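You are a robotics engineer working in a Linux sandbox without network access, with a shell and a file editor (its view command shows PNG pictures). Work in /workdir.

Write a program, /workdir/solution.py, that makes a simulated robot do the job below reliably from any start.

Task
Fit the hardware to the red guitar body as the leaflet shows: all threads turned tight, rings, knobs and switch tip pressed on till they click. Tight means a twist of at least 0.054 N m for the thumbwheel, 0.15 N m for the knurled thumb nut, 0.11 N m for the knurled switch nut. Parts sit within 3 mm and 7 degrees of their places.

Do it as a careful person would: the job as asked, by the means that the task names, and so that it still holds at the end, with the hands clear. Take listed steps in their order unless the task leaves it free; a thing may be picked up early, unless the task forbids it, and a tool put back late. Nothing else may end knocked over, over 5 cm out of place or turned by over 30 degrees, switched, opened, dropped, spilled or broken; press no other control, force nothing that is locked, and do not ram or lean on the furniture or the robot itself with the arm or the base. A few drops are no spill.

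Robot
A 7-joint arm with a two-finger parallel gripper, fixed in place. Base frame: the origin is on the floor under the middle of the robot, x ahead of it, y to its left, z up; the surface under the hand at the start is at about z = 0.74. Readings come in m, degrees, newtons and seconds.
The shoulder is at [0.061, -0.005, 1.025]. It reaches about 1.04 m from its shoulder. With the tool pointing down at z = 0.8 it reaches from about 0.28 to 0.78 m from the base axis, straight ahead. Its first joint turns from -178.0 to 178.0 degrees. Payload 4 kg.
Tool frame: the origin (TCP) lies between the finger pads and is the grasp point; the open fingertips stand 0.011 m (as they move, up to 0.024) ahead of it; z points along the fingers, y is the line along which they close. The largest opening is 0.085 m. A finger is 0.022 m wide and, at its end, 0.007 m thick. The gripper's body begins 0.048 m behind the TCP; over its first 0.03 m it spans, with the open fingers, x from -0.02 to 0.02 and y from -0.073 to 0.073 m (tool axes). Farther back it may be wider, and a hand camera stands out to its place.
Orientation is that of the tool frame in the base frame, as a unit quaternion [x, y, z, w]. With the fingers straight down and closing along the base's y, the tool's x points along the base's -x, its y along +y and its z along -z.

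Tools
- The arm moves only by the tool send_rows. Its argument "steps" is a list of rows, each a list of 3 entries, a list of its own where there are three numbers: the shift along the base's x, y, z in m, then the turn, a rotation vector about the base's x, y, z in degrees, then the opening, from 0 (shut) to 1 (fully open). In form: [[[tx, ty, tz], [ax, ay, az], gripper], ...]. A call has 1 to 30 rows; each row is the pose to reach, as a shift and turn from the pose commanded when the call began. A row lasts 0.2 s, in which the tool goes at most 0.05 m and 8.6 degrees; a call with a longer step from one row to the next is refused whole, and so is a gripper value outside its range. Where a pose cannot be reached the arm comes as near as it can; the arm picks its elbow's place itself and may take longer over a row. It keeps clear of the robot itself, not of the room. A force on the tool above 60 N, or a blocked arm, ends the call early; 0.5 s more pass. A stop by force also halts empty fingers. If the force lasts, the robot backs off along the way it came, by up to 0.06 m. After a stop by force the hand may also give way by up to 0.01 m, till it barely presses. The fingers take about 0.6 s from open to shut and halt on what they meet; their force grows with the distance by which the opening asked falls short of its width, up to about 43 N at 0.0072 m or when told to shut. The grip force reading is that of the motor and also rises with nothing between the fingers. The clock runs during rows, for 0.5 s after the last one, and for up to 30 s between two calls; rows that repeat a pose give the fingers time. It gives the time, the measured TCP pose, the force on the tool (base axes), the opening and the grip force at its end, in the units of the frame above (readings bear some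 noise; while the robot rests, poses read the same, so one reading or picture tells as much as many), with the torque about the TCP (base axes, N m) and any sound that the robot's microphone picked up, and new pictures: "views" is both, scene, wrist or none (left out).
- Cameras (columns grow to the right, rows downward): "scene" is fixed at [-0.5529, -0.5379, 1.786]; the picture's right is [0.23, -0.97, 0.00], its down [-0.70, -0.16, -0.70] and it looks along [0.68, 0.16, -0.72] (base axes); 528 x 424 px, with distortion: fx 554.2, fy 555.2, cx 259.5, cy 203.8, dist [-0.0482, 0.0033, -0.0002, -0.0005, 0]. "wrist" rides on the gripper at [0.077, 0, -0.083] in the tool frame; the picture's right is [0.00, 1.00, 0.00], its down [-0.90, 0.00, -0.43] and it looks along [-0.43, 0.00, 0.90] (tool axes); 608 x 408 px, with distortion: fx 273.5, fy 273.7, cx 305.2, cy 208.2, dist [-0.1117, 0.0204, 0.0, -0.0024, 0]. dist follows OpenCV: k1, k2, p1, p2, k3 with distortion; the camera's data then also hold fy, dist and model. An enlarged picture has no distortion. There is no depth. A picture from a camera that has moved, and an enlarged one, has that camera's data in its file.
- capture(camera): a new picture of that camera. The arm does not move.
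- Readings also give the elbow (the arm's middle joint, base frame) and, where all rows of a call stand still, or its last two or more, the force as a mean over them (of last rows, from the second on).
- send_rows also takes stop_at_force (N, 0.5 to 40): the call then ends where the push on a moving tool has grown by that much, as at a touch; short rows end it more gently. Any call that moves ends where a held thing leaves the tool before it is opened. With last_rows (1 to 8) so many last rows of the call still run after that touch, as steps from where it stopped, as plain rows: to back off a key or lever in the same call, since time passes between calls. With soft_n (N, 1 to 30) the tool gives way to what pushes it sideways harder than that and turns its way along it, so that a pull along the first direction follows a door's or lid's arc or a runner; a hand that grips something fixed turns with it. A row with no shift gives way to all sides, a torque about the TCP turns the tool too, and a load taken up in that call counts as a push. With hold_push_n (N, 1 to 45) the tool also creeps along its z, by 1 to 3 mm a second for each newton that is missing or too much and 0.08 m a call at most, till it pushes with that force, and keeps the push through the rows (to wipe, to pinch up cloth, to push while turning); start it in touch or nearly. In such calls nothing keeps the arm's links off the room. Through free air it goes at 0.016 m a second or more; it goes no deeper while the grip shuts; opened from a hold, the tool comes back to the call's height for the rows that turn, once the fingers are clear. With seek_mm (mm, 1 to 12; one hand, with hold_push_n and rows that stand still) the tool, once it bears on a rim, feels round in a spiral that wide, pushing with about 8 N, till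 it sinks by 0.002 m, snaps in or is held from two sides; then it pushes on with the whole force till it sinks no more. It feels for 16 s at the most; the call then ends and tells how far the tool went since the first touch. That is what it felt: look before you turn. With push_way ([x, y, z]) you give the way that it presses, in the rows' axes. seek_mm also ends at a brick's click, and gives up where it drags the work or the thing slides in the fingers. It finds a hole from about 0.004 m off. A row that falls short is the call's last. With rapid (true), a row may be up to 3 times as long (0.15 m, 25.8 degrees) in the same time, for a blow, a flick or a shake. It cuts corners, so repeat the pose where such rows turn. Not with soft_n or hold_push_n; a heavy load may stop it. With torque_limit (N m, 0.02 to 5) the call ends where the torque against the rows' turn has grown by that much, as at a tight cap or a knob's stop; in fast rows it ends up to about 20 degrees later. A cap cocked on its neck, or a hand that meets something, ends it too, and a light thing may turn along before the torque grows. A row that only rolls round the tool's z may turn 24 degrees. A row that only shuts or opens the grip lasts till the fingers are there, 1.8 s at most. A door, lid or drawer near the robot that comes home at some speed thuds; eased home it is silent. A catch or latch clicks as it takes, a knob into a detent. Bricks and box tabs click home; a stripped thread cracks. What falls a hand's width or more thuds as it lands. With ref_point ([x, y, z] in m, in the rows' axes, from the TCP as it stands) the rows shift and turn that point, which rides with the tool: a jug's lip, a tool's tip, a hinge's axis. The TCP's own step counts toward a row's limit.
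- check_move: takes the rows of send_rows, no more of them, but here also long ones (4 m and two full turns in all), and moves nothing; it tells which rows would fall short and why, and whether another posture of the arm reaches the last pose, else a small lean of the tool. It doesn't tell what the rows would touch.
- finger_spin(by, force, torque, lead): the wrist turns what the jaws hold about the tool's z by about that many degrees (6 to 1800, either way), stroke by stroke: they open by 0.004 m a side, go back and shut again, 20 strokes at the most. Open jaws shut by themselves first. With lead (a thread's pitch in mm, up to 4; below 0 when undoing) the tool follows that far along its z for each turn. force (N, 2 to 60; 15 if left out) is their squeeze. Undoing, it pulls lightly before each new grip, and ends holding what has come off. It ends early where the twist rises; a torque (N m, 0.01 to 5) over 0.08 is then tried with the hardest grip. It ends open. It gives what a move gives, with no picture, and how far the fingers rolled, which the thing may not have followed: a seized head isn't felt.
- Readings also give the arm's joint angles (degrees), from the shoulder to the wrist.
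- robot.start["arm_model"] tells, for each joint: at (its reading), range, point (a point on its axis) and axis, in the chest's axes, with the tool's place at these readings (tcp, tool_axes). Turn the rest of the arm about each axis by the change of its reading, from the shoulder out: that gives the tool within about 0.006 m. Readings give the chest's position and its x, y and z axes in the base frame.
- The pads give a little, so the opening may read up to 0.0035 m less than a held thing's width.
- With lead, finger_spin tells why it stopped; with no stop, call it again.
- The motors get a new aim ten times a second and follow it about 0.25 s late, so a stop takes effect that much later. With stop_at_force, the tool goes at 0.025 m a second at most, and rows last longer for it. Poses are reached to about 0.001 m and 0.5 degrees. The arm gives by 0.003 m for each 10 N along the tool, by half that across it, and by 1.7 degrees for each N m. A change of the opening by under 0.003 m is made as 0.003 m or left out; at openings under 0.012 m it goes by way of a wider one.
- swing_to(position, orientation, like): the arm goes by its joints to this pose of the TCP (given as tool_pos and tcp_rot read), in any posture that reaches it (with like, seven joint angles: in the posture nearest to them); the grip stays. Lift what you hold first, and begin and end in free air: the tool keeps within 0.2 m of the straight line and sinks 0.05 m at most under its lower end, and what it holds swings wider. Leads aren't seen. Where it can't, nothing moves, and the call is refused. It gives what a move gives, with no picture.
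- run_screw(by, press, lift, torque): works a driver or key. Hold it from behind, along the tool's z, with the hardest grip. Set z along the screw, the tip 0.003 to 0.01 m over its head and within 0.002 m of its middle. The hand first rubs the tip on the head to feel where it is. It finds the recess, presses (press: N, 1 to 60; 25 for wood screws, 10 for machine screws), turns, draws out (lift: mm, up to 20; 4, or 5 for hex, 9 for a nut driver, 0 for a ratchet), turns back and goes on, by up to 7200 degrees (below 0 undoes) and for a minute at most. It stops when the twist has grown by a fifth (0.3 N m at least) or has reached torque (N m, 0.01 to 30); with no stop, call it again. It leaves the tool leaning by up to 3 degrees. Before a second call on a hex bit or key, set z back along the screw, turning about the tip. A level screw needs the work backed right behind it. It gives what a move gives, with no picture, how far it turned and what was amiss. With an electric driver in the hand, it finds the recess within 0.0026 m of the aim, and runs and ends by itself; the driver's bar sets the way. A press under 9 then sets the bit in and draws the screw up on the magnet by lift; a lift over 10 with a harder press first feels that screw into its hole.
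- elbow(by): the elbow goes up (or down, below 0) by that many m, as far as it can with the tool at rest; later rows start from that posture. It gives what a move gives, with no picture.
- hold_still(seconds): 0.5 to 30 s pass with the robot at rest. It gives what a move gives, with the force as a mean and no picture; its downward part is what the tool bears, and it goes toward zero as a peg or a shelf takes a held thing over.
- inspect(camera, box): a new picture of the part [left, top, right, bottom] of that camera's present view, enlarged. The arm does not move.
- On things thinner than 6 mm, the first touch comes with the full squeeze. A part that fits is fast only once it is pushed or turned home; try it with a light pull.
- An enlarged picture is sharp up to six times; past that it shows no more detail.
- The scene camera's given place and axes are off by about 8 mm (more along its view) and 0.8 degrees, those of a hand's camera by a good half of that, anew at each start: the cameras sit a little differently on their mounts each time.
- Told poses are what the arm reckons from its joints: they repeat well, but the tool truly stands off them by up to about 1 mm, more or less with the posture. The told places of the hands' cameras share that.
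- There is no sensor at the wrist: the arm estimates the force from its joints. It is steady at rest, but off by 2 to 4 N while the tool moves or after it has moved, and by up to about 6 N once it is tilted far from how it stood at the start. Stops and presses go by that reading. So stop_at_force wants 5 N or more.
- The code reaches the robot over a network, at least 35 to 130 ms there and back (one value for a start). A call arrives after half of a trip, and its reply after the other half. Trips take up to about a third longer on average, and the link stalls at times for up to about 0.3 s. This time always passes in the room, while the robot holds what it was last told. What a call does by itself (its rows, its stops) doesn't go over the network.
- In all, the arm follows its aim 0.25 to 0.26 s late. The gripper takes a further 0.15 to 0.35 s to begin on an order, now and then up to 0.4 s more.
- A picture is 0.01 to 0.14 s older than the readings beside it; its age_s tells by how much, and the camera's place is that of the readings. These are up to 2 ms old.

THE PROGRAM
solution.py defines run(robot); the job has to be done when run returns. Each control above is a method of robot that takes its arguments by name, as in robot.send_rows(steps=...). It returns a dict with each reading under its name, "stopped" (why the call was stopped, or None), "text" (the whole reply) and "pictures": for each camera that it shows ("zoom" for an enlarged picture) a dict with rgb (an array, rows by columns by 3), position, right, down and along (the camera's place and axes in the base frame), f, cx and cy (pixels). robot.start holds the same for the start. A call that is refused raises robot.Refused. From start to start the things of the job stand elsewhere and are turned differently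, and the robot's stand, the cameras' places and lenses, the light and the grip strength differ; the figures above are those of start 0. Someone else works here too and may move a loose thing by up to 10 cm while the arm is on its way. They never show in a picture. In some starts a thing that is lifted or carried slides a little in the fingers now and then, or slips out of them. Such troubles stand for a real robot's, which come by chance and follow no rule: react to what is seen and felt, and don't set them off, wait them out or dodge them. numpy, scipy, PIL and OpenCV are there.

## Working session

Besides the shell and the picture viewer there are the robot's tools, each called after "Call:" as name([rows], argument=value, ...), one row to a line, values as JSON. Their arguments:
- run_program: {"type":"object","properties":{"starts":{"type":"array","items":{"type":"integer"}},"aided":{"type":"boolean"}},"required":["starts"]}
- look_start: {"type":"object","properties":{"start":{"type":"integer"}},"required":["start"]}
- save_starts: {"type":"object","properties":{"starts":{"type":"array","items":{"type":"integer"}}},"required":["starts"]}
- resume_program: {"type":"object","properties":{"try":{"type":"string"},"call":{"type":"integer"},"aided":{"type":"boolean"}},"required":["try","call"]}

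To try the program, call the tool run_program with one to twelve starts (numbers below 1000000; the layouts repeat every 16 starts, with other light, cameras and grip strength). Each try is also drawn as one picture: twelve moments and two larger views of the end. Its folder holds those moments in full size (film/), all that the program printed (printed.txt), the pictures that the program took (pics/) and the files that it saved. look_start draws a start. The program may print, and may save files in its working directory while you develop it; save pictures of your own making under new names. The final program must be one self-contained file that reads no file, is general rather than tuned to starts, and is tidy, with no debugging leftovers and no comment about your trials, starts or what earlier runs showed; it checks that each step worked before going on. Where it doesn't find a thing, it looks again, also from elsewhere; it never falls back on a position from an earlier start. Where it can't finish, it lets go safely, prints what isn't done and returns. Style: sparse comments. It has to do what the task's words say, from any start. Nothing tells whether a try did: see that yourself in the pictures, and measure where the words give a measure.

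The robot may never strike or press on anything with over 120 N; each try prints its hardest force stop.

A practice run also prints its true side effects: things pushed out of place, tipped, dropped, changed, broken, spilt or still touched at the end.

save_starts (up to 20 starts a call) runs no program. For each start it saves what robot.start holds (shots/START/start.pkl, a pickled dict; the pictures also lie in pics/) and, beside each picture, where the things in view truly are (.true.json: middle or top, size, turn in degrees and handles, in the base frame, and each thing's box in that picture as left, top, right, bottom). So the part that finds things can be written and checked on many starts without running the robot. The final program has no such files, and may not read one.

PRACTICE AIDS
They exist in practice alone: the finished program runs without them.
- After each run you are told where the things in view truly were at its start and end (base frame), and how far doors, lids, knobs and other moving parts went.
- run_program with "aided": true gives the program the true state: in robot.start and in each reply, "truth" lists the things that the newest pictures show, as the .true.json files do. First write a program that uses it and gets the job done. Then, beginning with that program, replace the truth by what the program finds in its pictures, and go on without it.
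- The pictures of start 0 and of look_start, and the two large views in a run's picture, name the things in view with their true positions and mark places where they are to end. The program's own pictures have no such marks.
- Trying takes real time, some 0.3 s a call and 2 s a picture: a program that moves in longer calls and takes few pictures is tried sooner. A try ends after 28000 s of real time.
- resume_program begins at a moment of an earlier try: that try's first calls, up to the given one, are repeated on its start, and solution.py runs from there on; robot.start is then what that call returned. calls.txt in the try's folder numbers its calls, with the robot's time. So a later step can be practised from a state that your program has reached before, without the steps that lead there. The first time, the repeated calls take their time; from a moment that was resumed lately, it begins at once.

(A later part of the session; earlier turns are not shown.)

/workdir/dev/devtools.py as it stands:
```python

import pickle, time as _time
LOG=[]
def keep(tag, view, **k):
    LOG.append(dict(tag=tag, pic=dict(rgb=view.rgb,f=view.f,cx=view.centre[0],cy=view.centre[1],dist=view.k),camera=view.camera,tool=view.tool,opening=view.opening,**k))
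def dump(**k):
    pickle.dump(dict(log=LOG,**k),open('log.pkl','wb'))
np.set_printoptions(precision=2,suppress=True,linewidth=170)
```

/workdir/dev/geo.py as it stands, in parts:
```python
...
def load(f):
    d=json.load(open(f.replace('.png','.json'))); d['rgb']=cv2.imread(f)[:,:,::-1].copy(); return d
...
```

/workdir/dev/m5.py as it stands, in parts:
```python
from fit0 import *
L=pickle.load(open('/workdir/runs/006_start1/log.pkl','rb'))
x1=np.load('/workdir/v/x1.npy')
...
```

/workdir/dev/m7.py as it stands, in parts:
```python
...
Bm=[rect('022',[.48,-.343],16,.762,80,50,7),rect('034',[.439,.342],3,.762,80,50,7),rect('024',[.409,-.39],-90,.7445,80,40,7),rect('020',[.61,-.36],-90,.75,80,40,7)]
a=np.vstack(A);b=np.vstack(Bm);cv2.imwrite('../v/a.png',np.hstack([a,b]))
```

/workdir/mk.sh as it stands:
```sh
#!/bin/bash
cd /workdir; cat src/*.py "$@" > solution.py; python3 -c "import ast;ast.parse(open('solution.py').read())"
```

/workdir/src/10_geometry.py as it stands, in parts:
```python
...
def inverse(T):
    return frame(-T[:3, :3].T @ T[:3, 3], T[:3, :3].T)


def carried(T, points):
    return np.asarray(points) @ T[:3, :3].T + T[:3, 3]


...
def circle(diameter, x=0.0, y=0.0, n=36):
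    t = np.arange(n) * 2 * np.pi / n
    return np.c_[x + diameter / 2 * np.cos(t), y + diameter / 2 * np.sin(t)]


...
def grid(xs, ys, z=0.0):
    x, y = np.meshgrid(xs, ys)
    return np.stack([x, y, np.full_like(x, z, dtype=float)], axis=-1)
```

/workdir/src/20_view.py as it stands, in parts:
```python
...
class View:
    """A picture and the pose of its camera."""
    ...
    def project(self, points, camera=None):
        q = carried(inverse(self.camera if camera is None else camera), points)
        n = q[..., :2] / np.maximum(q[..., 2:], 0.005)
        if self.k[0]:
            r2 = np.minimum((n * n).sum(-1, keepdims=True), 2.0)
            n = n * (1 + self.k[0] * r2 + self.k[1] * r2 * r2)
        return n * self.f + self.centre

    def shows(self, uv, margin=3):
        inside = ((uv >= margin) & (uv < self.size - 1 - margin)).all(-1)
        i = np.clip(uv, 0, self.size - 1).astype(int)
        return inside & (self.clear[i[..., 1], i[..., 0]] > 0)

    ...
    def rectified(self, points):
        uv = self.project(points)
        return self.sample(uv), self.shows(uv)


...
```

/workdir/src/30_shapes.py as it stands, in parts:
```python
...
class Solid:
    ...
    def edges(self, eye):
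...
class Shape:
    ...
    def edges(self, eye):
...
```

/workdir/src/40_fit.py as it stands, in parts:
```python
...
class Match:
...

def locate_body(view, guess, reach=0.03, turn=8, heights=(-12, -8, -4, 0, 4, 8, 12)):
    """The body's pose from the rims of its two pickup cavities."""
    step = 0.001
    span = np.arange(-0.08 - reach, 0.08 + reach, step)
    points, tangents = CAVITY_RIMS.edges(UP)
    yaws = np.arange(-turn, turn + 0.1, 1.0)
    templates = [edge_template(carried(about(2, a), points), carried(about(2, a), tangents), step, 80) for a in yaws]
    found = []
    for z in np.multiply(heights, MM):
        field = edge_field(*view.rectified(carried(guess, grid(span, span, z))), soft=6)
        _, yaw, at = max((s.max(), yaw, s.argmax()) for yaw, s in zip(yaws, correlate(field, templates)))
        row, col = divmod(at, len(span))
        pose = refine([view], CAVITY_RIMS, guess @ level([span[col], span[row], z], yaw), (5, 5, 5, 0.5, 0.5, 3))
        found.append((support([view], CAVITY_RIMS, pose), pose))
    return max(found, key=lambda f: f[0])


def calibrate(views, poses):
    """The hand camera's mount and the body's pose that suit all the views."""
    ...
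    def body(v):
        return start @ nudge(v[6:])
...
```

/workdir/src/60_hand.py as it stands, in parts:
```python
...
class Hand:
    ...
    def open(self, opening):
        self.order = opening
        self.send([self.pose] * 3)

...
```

Call:
run_program(starts=[0,2,3,4,5,6,7,8], aided=true)

```text
start 0: the program ran to its end; ended at 41 s after 24 calls; force stops 0; side effects: none; picture: runs/009_start0/film.png
truly, at the start (base frame, m): pickup pad middle [0.151, -0.432, 0.744], turned -133.0 degrees; silver pickup middle [0.024, -0.487, 0.751], turned 65.0 degrees; pickup pad middle [0.521, -0.099, 0.744], turned -130.0 degrees; black pickup middle [0.56, 0.051, 0.751], turned -163.0 degrees; guitar bridge middle [0.711, -0.276, 0.747], turned -122.0 degrees; tailpiece middle [0.798, -0.285, 0.747], turned 29.0 degrees; switch washer middle [0.162, -0.609, 0.746], turned -128.0 degrees; pickguard middle [0.286, -0.637, 0.749], turned -135.0 degrees; pickup ring middle [0.194, -0.532, 0.743], turned 26.0 degrees; pickup ring middle [0.595, -0.164, 0.743], turned -128.0 degrees; thumbwheel middle [0.614, -0.08, 0.747], turned -138.0 degrees; knurled thumb nut middle [0.707, -0.124, 0.745], turned -99.0 degrees; thumbwheel middle [0.655, -0.041, 0.744], turned -141.0 degrees; knurled thumb nut middle [0.526, -0.008, 0.745], turned -150.0 degrees; gold knob middle [0.104, -0.554, 0.747], turned -91.0 degrees; gold knob middle [0.71, -0.208, 0.747], turned -126.0 degrees
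truly, at the end (base frame, m): pickup pad middle [0.151, -0.432, 0.744], turned -133.0 degrees; silver pickup middle [0.024, -0.487, 0.751], turned 65.0 degrees; pickup pad middle [0.521, -0.099, 0.744], turned -130.0 degrees; black pickup middle [0.56, 0.051, 0.751], turned -163.0 degrees; guitar bridge middle [0.711, -0.276, 0.747], turned -122.0 degrees; tailpiece middle [0.798, -0.285, 0.747], turned 29.0 degrees; switch washer middle [0.162, -0.609, 0.746], turned -128.0 degrees; pickguard middle [0.286, -0.637, 0.749], turned -135.0 degrees; pickup ring middle [0.194, -0.532, 0.743], turned 26.0 degrees; pickup ring middle [0.595, -0.164, 0.743], turned -128.0 degrees; thumbwheel middle [0.614, -0.08, 0.747], turned -138.0 degrees; knurled thumb nut middle [0.707, -0.124, 0.745], turned -99.0 degrees; thumbwheel middle [0.655, -0.041, 0.744], turned -141.0 degrees; knurled thumb nut middle [0.526, -0.008, 0.745], turned -150.0 degrees; gold knob middle [0.104, -0.554, 0.747], turned -91.0 degrees; gold knob middle [0.71, -0.208, 0.747], turned -126.0 degrees
rough 0.37 0.99 0.98 0.97 0.96 0.95 0.96 mount [-1.55  0.47 14.27] [0.97 5.09 4.24] body [ 391.19 -349.65  785.  ] -135.0905515641045 err 0.12597924238239244
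real 31.142404794692993

start 2: the program ran to its end; ended at 41 s after 24 calls; force stops 0; side effects: none; picture: runs/009_start2/film.png
truly, at the start (base frame, m): pickup pad middle [0.077, -0.535, 0.744], turned 135.0 degrees; silver pickup middle [0.355, -0.71, 0.751], turned -147.0 degrees; pickup pad middle [0.489, -0.066, 0.744], turned -130.0 degrees; black pickup middle [0.539, -0.014, 0.751], turned 35.0 degrees; guitar bridge middle [0.698, -0.162, 0.747], turned -121.0 degrees; tailpiece middle [0.817, -0.29, 0.747], turned 110.0 degrees; switch washer middle [0.175, -0.588, 0.749], turned -135.0 degrees; pickguard middle [0.286, -0.637, 0.749], turned -135.0 degrees; pickup ring middle [0.233, -0.557, 0.743], turned -49.0 degrees; pickup ring middle [0.588, -0.151, 0.743], turned 35.0 degrees; thumbwheel middle [0.614, -0.078, 0.748], turned -130.0 degrees; knurled thumb nut middle [0.638, 0.032, 0.745], turned -76.0 degrees; thumbwheel middle [0.643, -0.035, 0.751], turned -135.0 degrees; knurled thumb nut middle [0.583, 0.023, 0.745], turned -24.0 degrees; gold knob middle [0.217, -0.719, 0.747], turned 60.0 degrees; gold knob middle [0.747, -0.249, 0.747], turned -177.0 degrees
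truly, at the end (base frame, m): pickup pad middle [0.077, -0.535, 0.744], turned 135.0 degrees; silver pickup middle [0.355, -0.71, 0.751], turned -147.0 degrees; pickup pad middle [0.489, -0.066, 0.744], turned -130.0 degrees; black pickup middle [0.539, -0.014, 0.751], turned 35.0 degrees; guitar bridge middle [0.698, -0.162, 0.747], turned -121.0 degrees; tailpiece middle [0.817, -0.29, 0.747], turned 110.0 degrees; switch washer middle [0.175, -0.588, 0.749], turned -135.0 degrees; pickguard middle [0.286, -0.637, 0.749], turned -135.0 degrees; pickup ring middle [0.233, -0.557, 0.743], turned -49.0 degrees; pickup ring middle [0.588, -0.151, 0.743], turned 35.0 degrees; thumbwheel middle [0.614, -0.078, 0.748], turned -130.0 degrees; knurled thumb nut middle [0.638, 0.032, 0.745], turned -76.0 degrees; thumbwheel middle [0.643, -0.035, 0.751], turned -135.0 degrees; knurled thumb nut middle [0.583, 0.023, 0.745], turned -24.0 degrees; gold knob middle [0.217, -0.719, 0.747], turned 60.0 degrees; gold knob middle [0.747, -0.249, 0.747], turned -177.0 degrees
rough 0.58 0.98 0.94 0.93 0.93 0.96 0.95 mount [4.19 0.89 7.56] [-8.19  8.37 -5.52] body [ 391.22 -350.41  785.01] -135.0236683645599 err 0.264463097775837
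real 29.304875373840332

start 3: the program ran to its end; ended at 38 s after 24 calls; force stops 0; side effects: none; picture: runs/009_start3/film.png
truly, at the start (base frame, m): pickup pad middle [0.038, -0.496, 0.744], turned -142.0 degrees; silver pickup middle [0.002, -0.571, 0.751], turned -138.0 degrees; pickup pad middle [0.432, -0.126, 0.744], turned -120.0 degrees; black pickup middle [0.502, -0.199, 0.751], turned -116.0 degrees; guitar bridge middle [0.531, -0.009, 0.747], turned 55.0 degrees; tailpiece middle [0.695, -0.263, 0.747], turned -163.0 degrees; switch washer middle [0.104, -0.658, 0.749], turned -135.0 degrees; pickguard middle [0.208, -0.692, 0.749], turned -130.0 degrees; pickup ring middle [0.145, -0.577, 0.743], turned -141.0 degrees; pickup ring middle [0.699, -0.393, 0.743], turned 37.0 degrees; thumbwheel middle [0.537, -0.141, 0.751], turned -135.0 degrees; knurled thumb nut middle [0.628, -0.213, 0.745], turned -71.0 degrees; thumbwheel middle [0.572, -0.105, 0.751], turned -135.0 degrees; knurled thumb nut middle [0.507, -0.093, 0.745], turned -141.0 degrees; gold knob middle [0.262, -0.805, 0.747], turned -119.0 degrees; gold knob middle [0.645, -0.153, 0.747], turned -148.0 degrees
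truly, at the end (base frame, m): pickup pad middle [0.038, -0.496, 0.744], turned -142.0 degrees; silver pickup middle [0.002, -0.571, 0.751], turned -138.0 degrees; pickup pad middle [0.432, -0.126, 0.744], turned -120.0 degrees; black pickup middle [0.502, -0.199, 0.751], turned -116.0 degrees; guitar bridge middle [0.531, -0.009, 0.747], turned 55.0 degrees; tailpiece middle [0.695, -0.263, 0.747], turned -163.0 degrees; switch washer middle [0.104, -0.658, 0.749], turned -135.0 degrees; pickguard middle [0.208, -0.692, 0.749], turned -130.0 degrees; pickup ring middle [0.145, -0.577, 0.743], turned -141.0 degrees; pickup ring middle [0.699, -0.393, 0.743], turned 37.0 degrees; thumbwheel middle [0.537, -0.141, 0.751], turned -135.0 degrees; knurled thumb nut middle [0.628, -0.213, 0.745], turned -71.0 degrees; thumbwheel middle [0.572, -0.105, 0.751], turned -135.0 degrees; knurled thumb nut middle [0.507, -0.093, 0.745], turned -141.0 degrees; gold knob middle [0.262, -0.805, 0.747], turned -119.0 degrees; gold knob middle [0.645, -0.153, 0.747], turned -148.0 degrees
rough 0.69 0.99 0.98 0.96 0.96 0.94 0.96 mount [ 0.32 -2.77 -7.09] [-2.34 -6.26  0.2 ] body [ 319.44 -421.16  785.  ] -135.1093726574701 err 0.1645412773906961
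real 28.446454763412476

start 4: the program ran to its end; ended at 39 s after 24 calls; force stops 0; side effects: none; picture: runs/009_start4/film.png
truly, at the start (base frame, m): pickup pad middle [0.422, -0.417, 0.744], turned 178.0 degrees; silver pickup middle [0.748, -0.551, 0.751], turned -81.0 degrees; pickup pad middle [0.348, 0.105, 0.744], turned 29.0 degrees; black pickup middle [0.409, 0.244, 0.751], turned 111.0 degrees; guitar bridge middle [0.787, 0.209, 0.747], turned 66.0 degrees; tailpiece middle [0.636, 0.203, 0.747], turned 66.0 degrees; switch washer middle [0.556, -0.511, 0.746], turned -94.0 degrees; pickguard middle [0.653, -0.446, 0.749], turned -88.0 degrees; pickup ring middle [0.507, -0.535, 0.745], turned 60.0 degrees; pickup ring middle [0.445, 0.127, 0.743], turned 145.0 degrees; thumbwheel middle [0.493, 0.184, 0.744], turned -95.0 degrees; knurled thumb nut middle [0.559, 0.108, 0.745], turned 10.0 degrees; thumbwheel middle [0.509, 0.227, 0.744], turned -81.0 degrees; knurled thumb nut middle [0.66, 0.275, 0.745], turned -115.0 degrees; gold knob middle [0.382, -0.501, 0.747], turned 127.0 degrees; gold knob middle [0.626, 0.117, 0.747], turned 166.0 degrees
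truly, at the end (base frame, m): pickup pad middle [0.422, -0.417, 0.744], turned 178.0 degrees; silver pickup middle [0.748, -0.551, 0.751], turned -81.0 degrees; pickup pad middle [0.348, 0.105, 0.744], turned 29.0 degrees; black pickup middle [0.409, 0.244, 0.751], turned 111.0 degrees; guitar bridge middle [0.787, 0.209, 0.747], turned 66.0 degrees; tailpiece middle [0.636, 0.203, 0.747], turned 66.0 degrees; switch washer middle [0.556, -0.511, 0.746], turned -94.0 degrees; pickguard middle [0.653, -0.446, 0.749], turned -88.0 degrees; pickup ring middle [0.507, -0.535, 0.745], turned 60.0 degrees; pickup ring middle [0.445, 0.127, 0.743], turned 145.0 degrees; thumbwheel middle [0.493, 0.184, 0.744], turned -95.0 degrees; knurled thumb nut middle [0.559, 0.108, 0.745], turned 10.0 degrees; thumbwheel middle [0.509, 0.227, 0.744], turned -81.0 degrees; knurled thumb nut middle [0.66, 0.275, 0.745], turned -115.0 degrees; gold knob middle [0.382, -0.501, 0.747], turned 127.0 degrees; gold knob middle [0.626, 0.117, 0.747], turned 166.0 degrees
rough 0.53 0.98 0.98 0.96 0.95 0.95 0.97 mount [ 0.19 -2.28 11.09] [-2.5   5.92 -1.72] body [ 523.48 -171.44  785.  ] -90.08071549930527 err 0.14951555154268098
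real 28.814849138259888

start 5: the program ran to its end; ended at 41 s after 24 calls; force stops 0; side effects: none; picture: runs/009_start5/film.png
truly, at the start (base frame, m): pickup pad middle [0.022, -0.655, 0.744], turned 1.0 degrees; silver pickup middle [0.076, -0.575, 0.751], turned -174.0 degrees; pickup pad middle [0.703, -0.121, 0.744], turned -108.0 degrees; black pickup middle [0.534, -0.016, 0.751], turned 0.0 degrees; guitar bridge middle [0.6, -0.273, 0.747], turned -141.0 degrees; tailpiece middle [0.709, -0.224, 0.747], turned -51.0 degrees; switch washer middle [0.139, -0.623, 0.749], turned -135.0 degrees; pickguard middle [0.251, -0.673, 0.749], turned -135.0 degrees; pickup ring middle [0.182, -0.573, 0.743], turned -135.0 degrees; pickup ring middle [0.529, -0.185, 0.743], turned -136.0 degrees; thumbwheel middle [0.58, -0.121, 0.744], turned -132.0 degrees; knurled thumb nut middle [0.489, -0.083, 0.745], turned 79.0 degrees; thumbwheel middle [0.634, -0.096, 0.745], turned -145.0 degrees; knurled thumb nut middle [0.652, -0.165, 0.745], turned 141.0 degrees; gold knob middle [0.312, -0.762, 0.747], turned 154.0 degrees; gold knob middle [0.755, -0.318, 0.747], turned 102.0 degrees
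truly, at the end (base frame, m): pickup pad middle [0.022, -0.655, 0.744], turned 1.0 degrees; silver pickup middle [0.076, -0.575, 0.751], turned -174.0 degrees; pickup pad middle [0.703, -0.121, 0.744], turned -108.0 degrees; black pickup middle [0.534, -0.016, 0.751], turned 0.0 degrees; guitar bridge middle [0.6, -0.273, 0.747], turned -141.0 degrees; tailpiece middle [0.709, -0.224, 0.747], turned -51.0 degrees; switch washer middle [0.139, -0.623, 0.749], turned -135.0 degrees; pickguard middle [0.251, -0.673, 0.749], turned -135.0 degrees; pickup ring middle [0.182, -0.573, 0.743], turned -135.0 degrees; pickup ring middle [0.529, -0.185, 0.743], turned -136.0 degrees; thumbwheel middle [0.58, -0.121, 0.744], turned -132.0 degrees; knurled thumb nut middle [0.489, -0.083, 0.745], turned 79.0 degrees; thumbwheel middle [0.634, -0.096, 0.745], turned -145.0 degrees; knurled thumb nut middle [0.652, -0.165, 0.745], turned 141.0 degrees; gold knob middle [0.312, -0.762, 0.747], turned 154.0 degrees; gold knob middle [0.755, -0.318, 0.747], turned 102.0 degrees
rough 0.59 0.99 0.97 0.95 0.99 0.97 0.97 mount [-0.32  2.73 -1.4 ] [-7.05 15.76  3.23] body [ 355.49 -385.28  785.  ] -135.0775084422702 err 0.17603768934113104
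real 30.61711573600769

start 6: the program ran to its end; ended at 41 s after 24 calls; force stops 0; side effects: none; picture: runs/009_start6/film.png
truly, at the start (base frame, m): pickup pad middle [0.657, 0.363, 0.744], turned 32.0 degrees; silver pickup middle [0.42, 0.09, 0.751], turned -30.0 degrees; pickup pad middle [0.073, 0.79, 0.744], turned -44.0 degrees; black pickup middle [-0.071, 0.615, 0.751], turned -144.0 degrees; guitar bridge middle [0.182, 0.788, 0.747], turned 9.0 degrees; tailpiece middle [0.283, 0.84, 0.747], turned -178.0 degrees; switch washer middle [0.552, 0.21, 0.749], turned -45.0 degrees; pickguard middle [0.602, 0.322, 0.749], turned -45.0 degrees; pickup ring middle [0.48, 0.237, 0.743], turned -56.0 degrees; pickup ring middle [-0.007, 0.689, 0.744], turned 1.0 degrees; thumbwheel middle [0.034, 0.643, 0.751], turned -45.0 degrees; knurled thumb nut middle [0.004, 0.464, 0.745], turned 118.0 degrees; thumbwheel middle [0.008, 0.691, 0.748], turned -54.0 degrees; knurled thumb nut middle [0.169, 0.665, 0.745], turned -130.0 degrees; gold knob middle [0.584, 0.264, 0.748], turned -58.0 degrees; gold knob middle [0.027, 0.58, 0.747], turned -10.0 degrees
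truly, at the end (base frame, m): pickup pad middle [0.657, 0.363, 0.744], turned 32.0 degrees; silver pickup middle [0.42, 0.09, 0.751], turned -30.0 degrees; pickup pad middle [0.073, 0.79, 0.744], turned -44.0 degrees; black pickup middle [-0.071, 0.615, 0.751], turned -144.0 degrees; guitar bridge middle [0.182, 0.788, 0.747], turned 9.0 degrees; tailpiece middle [0.283, 0.84, 0.747], turned -178.0 degrees; switch washer middle [0.552, 0.21, 0.749], turned -45.0 degrees; pickguard middle [0.602, 0.322, 0.749], turned -45.0 degrees; pickup ring middle [0.48, 0.237, 0.743], turned -56.0 degrees; pickup ring middle [-0.007, 0.689, 0.744], turned 1.0 degrees; thumbwheel middle [0.034, 0.643, 0.751], turned -45.0 degrees; knurled thumb nut middle [0.004, 0.464, 0.745], turned 118.0 degrees; thumbwheel middle [0.008, 0.691, 0.748], turned -54.0 degrees; knurled thumb nut middle [0.169, 0.665, 0.745], turned -130.0 degrees; gold knob middle [0.584, 0.264, 0.748], turned -58.0 degrees; gold knob middle [0.027, 0.58, 0.747], turned -10.0 degrees
rough 0.75 0.99 0.97 0.95 0.95 0.95 0.97 mount [-0.17 -6.59 -0.21] [  0.     7.86 -11.3 ] body [314.71 426.43 785.  ] -45.07566628195833 err 0.12058048885083908
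real 28.78934144973755

start 7: the program ran to its end; ended at 37 s after 24 calls; force stops 0; side effects: none; picture: runs/009_start7/film.png
truly, at the start (base frame, m): pickup pad middle [0.058, -0.561, 0.744], turned -130.0 degrees; silver pickup middle [0.05, -0.663, 0.751], turned -144.0 degrees; pickup pad middle [0.544, -0.095, 0.744], turned -110.0 degrees; black pickup middle [0.477, -0.157, 0.751], turned 66.0 degrees; guitar bridge middle [0.657, -0.344, 0.747], turned -102.0 degrees; tailpiece middle [0.714, -0.463, 0.747], turned -68.0 degrees; switch washer middle [0.104, -0.729, 0.749], turned -135.0 degrees; pickguard middle [0.216, -0.779, 0.749], turned -135.0 degrees; pickup ring middle [0.181, -0.688, 0.743], turned -137.0 degrees; pickup ring middle [0.513, -0.277, 0.743], turned -135.0 degrees; thumbwheel middle [0.549, -0.221, 0.744], turned -133.0 degrees; knurled thumb nut middle [0.399, -0.193, 0.745], turned -64.0 degrees; thumbwheel middle [0.572, -0.176, 0.751], turned -135.0 degrees; knurled thumb nut middle [0.481, -0.297, 0.745], turned -146.0 degrees; gold knob middle [0.341, -0.847, 0.747], turned -13.0 degrees; gold knob middle [0.765, -0.304, 0.747], turned 9.0 degrees
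truly, at the end (base frame, m): pickup pad middle [0.058, -0.561, 0.744], turned -130.0 degrees; silver pickup middle [0.05, -0.663, 0.751], turned -144.0 degrees; pickup pad middle [0.544, -0.095, 0.744], turned -110.0 degrees; black pickup middle [0.477, -0.157, 0.751], turned 66.0 degrees; guitar bridge middle [0.657, -0.344, 0.747], turned -102.0 degrees; tailpiece middle [0.714, -0.463, 0.747], turned -68.0 degrees; switch washer middle [0.104, -0.729, 0.749], turned -135.0 degrees; pickguard middle [0.216, -0.779, 0.749], turned -135.0 degrees; pickup ring middle [0.181, -0.688, 0.743], turned -137.0 degrees; pickup ring middle [0.513, -0.277, 0.743], turned -135.0 degrees; thumbwheel middle [0.549, -0.221, 0.744], turned -133.0 degrees; knurled thumb nut middle [0.399, -0.193, 0.745], turned -64.0 degrees; thumbwheel middle [0.572, -0.176, 0.751], turned -135.0 degrees; knurled thumb nut middle [0.481, -0.297, 0.745], turned -146.0 degrees; gold knob middle [0.341, -0.847, 0.747], turned -13.0 degrees; gold knob middle [0.765, -0.304, 0.747], turned 9.0 degrees
rough 0.58 0.99 0.97 0.94 0.95 0.95 0.97 mount [ 1.73 -3.05 -0.61] [-6.92 -2.06  0.58] body [ 320.22 -491.35  785.01] -135.02400445994377 err 0.24725330247417474
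real 29.199381589889526

start 8: the program ran to its end; ended at 41 s after 24 calls; force stops 0; side effects: none; picture: runs/009_start8/film.png
truly, at the start (base frame, m): pickup pad middle [0.006, -0.52, 0.744], turned -135.0 degrees; silver pickup middle [-0.034, -0.6, 0.751], turned -16.0 degrees; pickup pad middle [0.38, -0.166, 0.744], turned -159.0 degrees; black pickup middle [0.439, -0.076, 0.751], turned -94.0 degrees; guitar bridge middle [0.681, -0.402, 0.747], turned -51.0 degrees; tailpiece middle [0.643, -0.289, 0.747], turned 146.0 degrees; switch washer middle [0.069, -0.694, 0.749], turned -135.0 degrees; pickguard middle [0.18, -0.743, 0.749], turned -135.0 degrees; pickup ring middle [0.079, -0.602, 0.743], turned 145.0 degrees; pickup ring middle [0.488, -0.273, 0.743], turned 41.0 degrees; thumbwheel middle [0.501, -0.176, 0.751], turned -135.0 degrees; knurled thumb nut middle [0.577, -0.342, 0.745], turned -90.0 degrees; thumbwheel middle [0.56, -0.168, 0.745], turned -125.0 degrees; knurled thumb nut middle [0.235, -0.233, 0.745], turned 77.0 degrees; gold knob middle [0.157, -0.668, 0.747], turned 139.0 degrees; gold knob middle [0.617, -0.184, 0.747], turned 174.0 degrees
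truly, at the end (base frame, m): pickup pad middle [0.006, -0.52, 0.744], turned -135.0 degrees; silver pickup middle [-0.034, -0.6, 0.751], turned -16.0 degrees; pickup pad middle [0.38, -0.166, 0.744], turned -159.0 degrees; black pickup middle [0.439, -0.076, 0.751], turned -94.0 degrees; guitar bridge middle [0.681, -0.402, 0.747], turned -51.0 degrees; tailpiece middle [0.643, -0.289, 0.747], turned 146.0 degrees; switch washer middle [0.069, -0.694, 0.749], turned -135.0 degrees; pickguard middle [0.18, -0.743, 0.749], turned -135.0 degrees; pickup ring middle [0.079, -0.602, 0.743], turned 145.0 degrees; pickup ring middle [0.488, -0.273, 0.743], turned 41.0 degrees; thumbwheel middle [0.501, -0.176, 0.751], turned -135.0 degrees; knurled thumb nut middle [0.577, -0.342, 0.745], turned -90.0 degrees; thumbwheel middle [0.56, -0.168, 0.745], turned -125.0 degrees; knurled thumb nut middle [0.235, -0.233, 0.745], turned 77.0 degrees; gold knob middle [0.157, -0.668, 0.747], turned 139.0 degrees; gold knob middle [0.617, -0.184, 0.747], turned 174.0 degrees
rough 0.42 0.98 0.98 0.95 0.95 0.96 0.96 mount [ 1.49 -1.1   5.06] [ 1.94 -3.5   0.65] body [ 285.47 -455.74  785.01] -134.9739952470944 err 0.09598610058229198
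real 29.74744987487793
```

```bash
cd /workdir
sed -i 's/heights=(-12, -8, -4, 0, 4, 8, 12)/heights=range(-20, 21, 4)/' src/40_fit.py; ./mk.sh dev/devtools.py dev/e4.py
```

```text
(no output)
```

Call:
run_program(starts=[9,10,11,12,13,14,15], aided=true)

```text
start 9: the program ran to its end; ended at 40 s after 24 calls; force stops 0; side effects: none; picture: runs/010_start9/film.png
truly, at the start (base frame, m): pickup pad middle [0.08, -0.46, 0.744], turned -138.0 degrees; silver pickup middle [0.005, -0.504, 0.751], turned 101.0 degrees; pickup pad middle [0.448, -0.064, 0.744], turned -134.0 degrees; black pickup middle [0.529, -0.042, 0.751], turned -55.0 degrees; guitar bridge middle [0.723, -0.249, 0.747], turned -46.0 degrees; tailpiece middle [0.759, -0.349, 0.747], turned -122.0 degrees; switch washer middle [0.139, -0.623, 0.749], turned -135.0 degrees; pickguard middle [0.259, -0.675, 0.749], turned -141.0 degrees; pickup ring middle [0.169, -0.567, 0.743], turned 41.0 degrees; pickup ring middle [0.558, -0.17, 0.743], turned 72.0 degrees; thumbwheel middle [0.586, -0.117, 0.744], turned -127.0 degrees; knurled thumb nut middle [0.58, 0.015, 0.745], turned -99.0 degrees; thumbwheel middle [0.607, -0.07, 0.751], turned -135.0 degrees; knurled thumb nut middle [0.438, -0.116, 0.745], turned -48.0 degrees; gold knob middle [0.025, -0.591, 0.747], turned 152.0 degrees; gold knob middle [0.629, -0.241, 0.747], turned 114.0 degrees
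truly, at the end (base frame, m): pickup pad middle [0.08, -0.46, 0.744], turned -138.0 degrees; silver pickup middle [0.005, -0.504, 0.751], turned 101.0 degrees; pickup pad middle [0.448, -0.064, 0.744], turned -134.0 degrees; black pickup middle [0.529, -0.042, 0.751], turned -55.0 degrees; guitar bridge middle [0.723, -0.249, 0.747], turned -46.0 degrees; tailpiece middle [0.759, -0.349, 0.747], turned -122.0 degrees; switch washer middle [0.139, -0.623, 0.749], turned -135.0 degrees; pickguard middle [0.259, -0.675, 0.749], turned -141.0 degrees; pickup ring middle [0.169, -0.567, 0.743], turned 41.0 degrees; pickup ring middle [0.558, -0.17, 0.743], turned 72.0 degrees; thumbwheel middle [0.586, -0.117, 0.744], turned -127.0 degrees; knurled thumb nut middle [0.58, 0.015, 0.745], turned -99.0 degrees; thumbwheel middle [0.607, -0.07, 0.751], turned -135.0 degrees; knurled thumb nut middle [0.438, -0.116, 0.745], turned -48.0 degrees; gold knob middle [0.025, -0.591, 0.747], turned 152.0 degrees; gold knob middle [0.629, -0.241, 0.747], turned 114.0 degrees
rough 0.83 0.99 0.97 0.94 0.93 0.95 0.96 mount [ 0.88  1.72 -3.13] [-2.48 -4.56  4.26] body [ 355.31 -385.11  785.  ] -135.05468302651772 err 0.09225723373399672
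real 29.38376760482788

start 10: the program ran to its end; ended at 38 s after 24 calls; force stops 0; side effects: none; picture: runs/010_start10/film.png
truly, at the start (base frame, m): pickup pad middle [0.117, -0.692, 0.744], turned -42.0 degrees; silver pickup middle [0.035, -0.605, 0.751], turned 48.0 degrees; pickup pad middle [0.545, -0.177, 0.744], turned -152.0 degrees; black pickup middle [0.575, -0.09, 0.751], turned 70.0 degrees; guitar bridge middle [0.758, -0.147, 0.747], turned -122.0 degrees; tailpiece middle [0.802, -0.423, 0.747], turned -173.0 degrees; switch washer middle [0.21, -0.694, 0.749], turned -135.0 degrees; pickguard middle [0.322, -0.743, 0.749], turned -135.0 degrees; pickup ring middle [0.173, -0.619, 0.743], turned 59.0 degrees; pickup ring middle [0.61, -0.257, 0.743], turned -133.0 degrees; thumbwheel middle [0.643, -0.176, 0.751], turned -135.0 degrees; knurled thumb nut middle [0.763, -0.298, 0.745], turned 173.0 degrees; thumbwheel middle [0.695, -0.156, 0.744], turned -144.0 degrees; knurled thumb nut middle [0.489, -0.121, 0.745], turned -83.0 degrees; gold knob middle [0.209, -0.409, 0.747], turned -18.0 degrees; gold knob middle [0.716, -0.274, 0.747], turned -8.0 degrees
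truly, at the end (base frame, m): pickup pad middle [0.117, -0.692, 0.744], turned -42.0 degrees; silver pickup middle [0.035, -0.605, 0.751], turned 48.0 degrees; pickup pad middle [0.545, -0.177, 0.744], turned -152.0 degrees; black pickup middle [0.575, -0.09, 0.751], turned 70.0 degrees; guitar bridge middle [0.758, -0.147, 0.747], turned -122.0 degrees; tailpiece middle [0.802, -0.423, 0.747], turned -173.0 degrees; switch washer middle [0.21, -0.694, 0.749], turned -135.0 degrees; pickguard middle [0.322, -0.743, 0.749], turned -135.0 degrees; pickup ring middle [0.173, -0.619, 0.743], turned 59.0 degrees; pickup ring middle [0.61, -0.257, 0.743], turned -133.0 degrees; thumbwheel middle [0.643, -0.176, 0.751], turned -135.0 degrees; knurled thumb nut middle [0.763, -0.298, 0.745], turned 173.0 degrees; thumbwheel middle [0.695, -0.156, 0.744], turned -144.0 degrees; knurled thumb nut middle [0.489, -0.121, 0.745], turned -83.0 degrees; gold knob middle [0.209, -0.409, 0.747], turned -18.0 degrees; gold knob middle [0.716, -0.274, 0.747], turned -8.0 degrees
rough 0.57 0.99 0.97 0.94 0.92 0.95 0.96 mount [-0.12 -0.16  4.28] [-5.33 -6.03 -3.24] body [ 426.88 -456.18  785.01] -135.03031247603786 err 0.0884257975551818
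real 28.31575632095337

start 11: the program ran to its end; ended at 41 s after 24 calls; force stops 0; side effects: none; picture: runs/010_start11/film.png
truly, at the start (base frame, m): pickup pad middle [0.149, -0.51, 0.744], turned -38.0 degrees; silver pickup middle [0.068, -0.56, 0.751], turned -118.0 degrees; pickup pad middle [0.454, -0.107, 0.744], turned -136.0 degrees; black pickup middle [0.505, -0.011, 0.751], turned -16.0 degrees; guitar bridge middle [0.531, -0.186, 0.747], turned -143.0 degrees; tailpiece middle [0.699, -0.237, 0.747], turned -67.0 degrees; switch washer middle [0.164, -0.613, 0.749], turned -135.0 degrees; pickguard middle [0.257, -0.676, 0.749], turned -138.0 degrees; pickup ring middle [0.195, -0.598, 0.744], turned 94.0 degrees; pickup ring middle [0.612, -0.032, 0.744], turned 83.0 degrees; thumbwheel middle [0.572, -0.105, 0.751], turned -135.0 degrees; knurled thumb nut middle [0.589, -0.238, 0.745], turned 94.0 degrees; thumbwheel middle [0.625, -0.083, 0.744], turned -136.0 degrees; knurled thumb nut middle [0.335, -0.127, 0.745], turned -163.0 degrees; gold knob middle [-0.037, -0.551, 0.747], turned -47.0 degrees; gold knob middle [0.683, -0.138, 0.747], turned -17.0 degrees
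truly, at the end (base frame, m): pickup pad middle [0.149, -0.51, 0.744], turned -38.0 degrees; silver pickup middle [0.068, -0.56, 0.751], turned -118.0 degrees; pickup pad middle [0.454, -0.107, 0.744], turned -136.0 degrees; black pickup middle [0.505, -0.011, 0.751], turned -16.0 degrees; guitar bridge middle [0.531, -0.186, 0.747], turned -143.0 degrees; tailpiece middle [0.699, -0.237, 0.747], turned -67.0 degrees; switch washer middle [0.164, -0.613, 0.749], turned -135.0 degrees; pickguard middle [0.257, -0.676, 0.749], turned -138.0 degrees; pickup ring middle [0.195, -0.598, 0.744], turned 94.0 degrees; pickup ring middle [0.612, -0.032, 0.744], turned 83.0 degrees; thumbwheel middle [0.572, -0.105, 0.751], turned -135.0 degrees; knurled thumb nut middle [0.589, -0.238, 0.745], turned 94.0 degrees; thumbwheel middle [0.625, -0.083, 0.744], turned -136.0 degrees; knurled thumb nut middle [0.335, -0.127, 0.745], turned -163.0 degrees; gold knob middle [-0.037, -0.551, 0.747], turned -47.0 degrees; gold knob middle [0.683, -0.138, 0.747], turned -17.0 degrees
rough 0.51 0.98 0.97 0.95 0.93 0.95 0.96 mount [-3.6  -1.64  7.98] [ 3.74 -2.98  7.  ] body [ 355.31 -386.62  785.01] -135.1328639786617 err 0.11644915938681981
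real 29.388319730758667

start 12: the program ran to its end; ended at 40 s after 24 calls; force stops 0; side effects: none; picture: runs/010_start12/film.png
truly, at the start (base frame, m): pickup pad middle [0.541, -0.42, 0.744], turned 104.0 degrees; silver pickup middle [0.435, -0.452, 0.751], turned -87.0 degrees; pickup pad middle [0.383, 0.123, 0.744], turned -90.0 degrees; black pickup middle [0.359, 0.215, 0.751], turned 9.0 degrees; guitar bridge middle [0.802, 0.189, 0.747], turned 49.0 degrees; tailpiece middle [0.768, 0.116, 0.747], turned -74.0 degrees; switch washer middle [0.549, -0.513, 0.746], turned -85.0 degrees; pickguard middle [0.653, -0.448, 0.749], turned -90.0 degrees; pickup ring middle [0.772, -0.488, 0.743], turned 85.0 degrees; pickup ring middle [0.495, 0.101, 0.743], turned -87.0 degrees; thumbwheel middle [0.479, 0.18, 0.751], turned -90.0 degrees; knurled thumb nut middle [0.41, 0.227, 0.745], turned 88.0 degrees; thumbwheel middle [0.494, 0.229, 0.744], turned -99.0 degrees; knurled thumb nut middle [0.344, 0.15, 0.745], turned -172.0 degrees; gold knob middle [0.355, -0.421, 0.747], turned -125.0 degrees; gold knob middle [0.675, 0.211, 0.747], turned -89.0 degrees
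truly, at the end (base frame, m): pickup pad middle [0.541, -0.42, 0.744], turned 104.0 degrees; silver pickup middle [0.435, -0.452, 0.751], turned -87.0 degrees; pickup pad middle [0.383, 0.123, 0.744], turned -90.0 degrees; black pickup middle [0.359, 0.215, 0.751], turned 9.0 degrees; guitar bridge middle [0.802, 0.189, 0.747], turned 49.0 degrees; tailpiece middle [0.768, 0.116, 0.747], turned -74.0 degrees; switch washer middle [0.549, -0.513, 0.746], turned -85.0 degrees; pickguard middle [0.653, -0.448, 0.749], turned -90.0 degrees; pickup ring middle [0.772, -0.488, 0.743], turned 85.0 degrees; pickup ring middle [0.495, 0.101, 0.743], turned -87.0 degrees; thumbwheel middle [0.479, 0.18, 0.751], turned -90.0 degrees; knurled thumb nut middle [0.41, 0.227, 0.745], turned 88.0 degrees; thumbwheel middle [0.494, 0.229, 0.744], turned -99.0 degrees; knurled thumb nut middle [0.344, 0.15, 0.745], turned -172.0 degrees; gold knob middle [0.355, -0.421, 0.747], turned -125.0 degrees; gold knob middle [0.675, 0.211, 0.747], turned -89.0 degrees
rough 0.71 0.99 0.97 0.96 0.96 0.97 0.96 mount [ 1.06 -3.45  4.81] [ 12.35   0.15 -14.3 ] body [ 523.8  -171.32  785.01] -89.98788749762306 err 0.18579085024664774
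real 29.303980827331543

start 13: the program ran to its end; ended at 42 s after 24 calls; force stops 0; side effects: none; picture: runs/010_start13/film.png
truly, at the start (base frame, m): pickup pad middle [0.123, -0.481, 0.744], turned -154.0 degrees; silver pickup middle [0.071, -0.559, 0.751], turned -19.0 degrees; pickup pad middle [0.509, -0.1, 0.744], turned -132.0 degrees; black pickup middle [0.636, 0.003, 0.751], turned -154.0 degrees; guitar bridge middle [0.628, -0.16, 0.747], turned 57.0 degrees; tailpiece middle [0.704, -0.249, 0.747], turned -160.0 degrees; switch washer middle [0.205, -0.646, 0.746], turned -143.0 degrees; pickguard middle [0.314, -0.657, 0.749], turned -130.0 degrees; pickup ring middle [0.19, -0.53, 0.743], turned -41.0 degrees; pickup ring middle [0.762, -0.148, 0.743], turned 111.0 degrees; thumbwheel middle [0.643, -0.105, 0.751], turned -135.0 degrees; knurled thumb nut middle [0.572, -0.039, 0.745], turned -26.0 degrees; thumbwheel middle [0.678, -0.07, 0.751], turned -135.0 degrees; knurled thumb nut middle [0.611, -0.074, 0.745], turned 121.0 degrees; gold knob middle [0.482, -0.771, 0.747], turned 72.0 degrees; gold knob middle [0.839, -0.171, 0.747], turned 102.0 degrees
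truly, at the end (base frame, m): pickup pad middle [0.123, -0.481, 0.744], turned -154.0 degrees; silver pickup middle [0.071, -0.559, 0.751], turned -19.0 degrees; pickup pad middle [0.509, -0.1, 0.744], turned -132.0 degrees; black pickup middle [0.636, 0.003, 0.751], turned -154.0 degrees; guitar bridge middle [0.628, -0.16, 0.747], turned 57.0 degrees; switch washer middle [0.205, -0.646, 0.746], turned -143.0 degrees; pickguard middle [0.314, -0.657, 0.749], turned -130.0 degrees; pickup ring middle [0.19, -0.53, 0.743], turned -41.0 degrees; knurled thumb nut middle [0.572, -0.039, 0.745], turned -26.0 degrees; knurled thumb nut middle [0.611, -0.074, 0.745], turned 121.0 degrees; gold knob middle [0.482, -0.771, 0.747], turned 72.0 degrees; black knob middle [0.316, -0.78, 0.747], turned -54.0 degrees; knurled switch nut middle [0.042, -0.493, 0.743], turned -130.0 degrees; switch tip middle [0.155, -0.683, 0.745], turned -69.0 degrees; tuning machine middle [0.092, -0.779, 0.759], turned -127.0 degrees; tuning machine middle [0.15, -0.841, 0.759], turned -140.0 degrees
rough 0.79 0.98 0.96 0.93 0.9 0.93 0.95 mount [-0.48  3.62 -7.42] [ 2.76 -4.36 -2.43] body [ 425.64 -385.55  785.01] -135.06469343326177 err 0.15155506818001632
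real 29.445376873016357

start 14: the program ran to its end; ended at 39 s after 24 calls; force stops 0; side effects: none; picture: runs/010_start14/film.png
truly, at the start (base frame, m): pickup pad middle [0.172, -0.551, 0.744], turned -136.0 degrees; silver pickup middle [0.079, -0.565, 0.751], turned -37.0 degrees; pickup pad middle [0.551, -0.165, 0.744], turned 131.0 degrees; black pickup middle [0.616, -0.1, 0.751], turned 138.0 degrees; guitar bridge middle [0.636, -0.312, 0.747], turned -135.0 degrees; tailpiece middle [0.764, -0.289, 0.747], turned 49.0 degrees; switch washer middle [0.208, -0.717, 0.746], turned -133.0 degrees; pickguard middle [0.322, -0.743, 0.749], turned -135.0 degrees; pickup ring middle [0.233, -0.643, 0.743], turned 33.0 degrees; pickup ring middle [0.659, -0.224, 0.744], turned -91.0 degrees; thumbwheel middle [0.643, -0.176, 0.751], turned -135.0 degrees; knurled thumb nut middle [0.416, -0.189, 0.745], turned 54.0 degrees; thumbwheel middle [0.679, -0.14, 0.751], turned -143.0 degrees; knurled thumb nut middle [0.519, -0.118, 0.745], turned 132.0 degrees; gold knob middle [0.114, -0.62, 0.747], turned -18.0 degrees; gold knob middle [0.722, -0.322, 0.747], turned -113.0 degrees
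truly, at the end (base frame, m): pickup pad middle [0.172, -0.551, 0.744], turned -136.0 degrees; silver pickup middle [0.079, -0.565, 0.751], turned -37.0 degrees; pickup pad middle [0.551, -0.165, 0.744], turned 131.0 degrees; black pickup middle [0.616, -0.1, 0.751], turned 138.0 degrees; switch washer middle [0.208, -0.717, 0.746], turned -133.0 degrees; pickguard middle [0.322, -0.743, 0.749], turned -135.0 degrees; pickup ring middle [0.233, -0.643, 0.743], turned 33.0 degrees; pickup ring middle [0.659, -0.224, 0.744], turned -91.0 degrees; thumbwheel middle [0.643, -0.176, 0.751], turned -135.0 degrees; knurled thumb nut middle [0.416, -0.189, 0.745], turned 54.0 degrees; thumbwheel middle [0.679, -0.14, 0.751], turned -143.0 degrees; knurled thumb nut middle [0.519, -0.118, 0.745], turned 132.0 degrees; gold knob middle [0.114, -0.62, 0.747], turned -18.0 degrees; black knob middle [0.116, -0.7, 0.747], turned -72.0 degrees; black knob middle [0.546, -0.071, 0.747], turned 137.0 degrees; knurled switch nut middle [0.131, -0.497, 0.743], turned 110.0 degrees
rough 0.47 0.99 0.97 0.95 0.96 0.96 0.96 mount [ 3.53 -0.71 -5.09] [-0.24 -2.39 -8.  ] body [ 426.22 -456.35  785.01] -135.12271400841365 err 0.09070356441899624
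real 28.583404541015625

start 15: the program ran to its end; ended at 37 s after 24 calls; force stops 0; side effects: none; picture: runs/010_start15/film.png
truly, at the start (base frame, m): pickup pad middle [-0.015, -0.597, 0.744], turned -159.0 degrees; silver pickup middle [-0.071, -0.688, 0.751], turned -143.0 degrees; pickup pad middle [0.332, -0.188, 0.744], turned -135.0 degrees; black pickup middle [0.457, -0.076, 0.751], turned 47.0 degrees; guitar bridge middle [0.545, -0.328, 0.747], turned -143.0 degrees; tailpiece middle [0.617, -0.442, 0.747], turned -56.0 degrees; switch washer middle [0.033, -0.729, 0.749], turned -135.0 degrees; pickguard middle [0.145, -0.779, 0.749], turned -135.0 degrees; pickup ring middle [0.096, -0.707, 0.743], turned -133.0 degrees; pickup ring middle [0.435, -0.268, 0.743], turned -130.0 degrees; thumbwheel middle [0.466, -0.211, 0.751], turned -135.0 degrees; knurled thumb nut middle [0.41, -0.148, 0.745], turned 60.0 degrees; thumbwheel middle [0.516, -0.188, 0.744], turned -139.0 degrees; knurled thumb nut middle [0.537, -0.137, 0.745], turned -90.0 degrees; gold knob middle [-0.138, -0.608, 0.747], turned 79.0 degrees; gold knob middle [0.551, -0.247, 0.747], turned 144.0 degrees
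truly, at the end (base frame, m): pickup pad middle [-0.015, -0.597, 0.744], turned -159.0 degrees; silver pickup middle [-0.071, -0.688, 0.751], turned -143.0 degrees; pickup pad middle [0.332, -0.188, 0.744], turned -135.0 degrees; black pickup middle [0.457, -0.076, 0.751], turned 47.0 degrees; guitar bridge middle [0.545, -0.328, 0.747], turned -143.0 degrees; tailpiece middle [0.617, -0.442, 0.747], turned -56.0 degrees; switch washer middle [0.033, -0.729, 0.749], turned -135.0 degrees; pickguard middle [0.145, -0.779, 0.749], turned -135.0 degrees; pickup ring middle [0.096, -0.707, 0.743], turned -133.0 degrees; pickup ring middle [0.435, -0.268, 0.743], turned -130.0 degrees; thumbwheel middle [0.466, -0.211, 0.751], turned -135.0 degrees; knurled thumb nut middle [0.41, -0.148, 0.745], turned 60.0 degrees; thumbwheel middle [0.516, -0.188, 0.744], turned -139.0 degrees; knurled thumb nut middle [0.537, -0.137, 0.745], turned -90.0 degrees; gold knob middle [-0.138, -0.608, 0.747], turned 79.0 degrees; gold knob middle [0.551, -0.247, 0.747], turned 144.0 degrees
rough 0.7 0.98 0.97 0.94 0.94 0.94 0.95 mount [-0.37  1.77  8.58] [ 9.16  4.41 10.9 ] body [ 249.94 -491.03  785.01] -134.95833175808806 err 0.07123890601023959
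real 27.836730480194092
```

```bash
cd /workdir/dev; cat > off.py <<'E'
import glob,pickle,time,sys,os
exec(''.join(open(f).read() for f in sorted(glob.glob('/workdir/src/*.py'))))
np.set_printoptions(precision=2,suppress=True,linewidth=170)
def loadrun(d):
    D=pickle.load(open(d+'/log.pkl','rb'))
    for e in D['log']:
        e['view']=View(e['pic'],e['camera'],e['tool'],e['opening'])
    return D
def survey_dir(s): return sorted(glob.glob(f'/workdir/runs/0[01][890]_start{s}'))[-1]
def sheet(ims,cols,out,sc=1):
    H=max(i.shape[0] for i in ims);W=max(i.shape[1] for i in ims);rows=(len(ims)+cols-1)//cols
    o=np.zeros((H*rows,W*cols,3),np.uint8)
    for k,i in enumerate(ims): o[k//cols*H:k//cols*H+i.shape[0],k%cols*W:k%cols*W+i.shape[1]]=np.clip(i,0,255)
    if sc!=1: o=cv2.resize(o,None,fx=sc,fy=sc,interpolation=cv2.INTER_AREA)
    cv2.imwrite(out,o[:,:,::-1])
def overlay(view,items,colour=(0,255,0)):
    im=np.ascontiguousarray(view.rgb).copy()
    for shape,pose in items:
        p,_=shape.edges(carried(inverse(pose),view.camera[:3,3]));uv=view.project(carried(pose,p))
        for u in uv[view.shows(uv)]: cv2.circle(im,tuple(int(a) for a in np.round(u*16)),10,colour,-1,cv2.LINE_AA,4)
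    return im
E
cat > v1.py <<'E'
from off import *
ims=[]
for s in range(16):
    D=loadrun(survey_dir(s));Z=[e['view'] for e in D['log'] if e['tag']=='zone']
    o=[]
    for k,side in enumerate((-.345,.315)):
        P=carried(D['body'],grid(np.arange(side-.15,side+.15,.001),np.arange(.35,-.22,-.001),-.043));im=np.zeros(P.shape)
        for v in Z[3*k:3*k+3]:
            c,seen=v.rectified(P);im[seen]=c[seen]
        o.append(im)
    im=np.ascontiguousarray(np.hstack(o).astype(np.uint8));cv2.putText(im,str(s),(3,20),0,.7,(255,0,255),2);ims.append(im)
sheet(ims[:6],3,'../v/a.png');sheet(ims[6:12],3,'../v/b.png');sheet(ims[12:],3,'../v/c.png')
E
python3 v1.py
```

```text
(no output)
```

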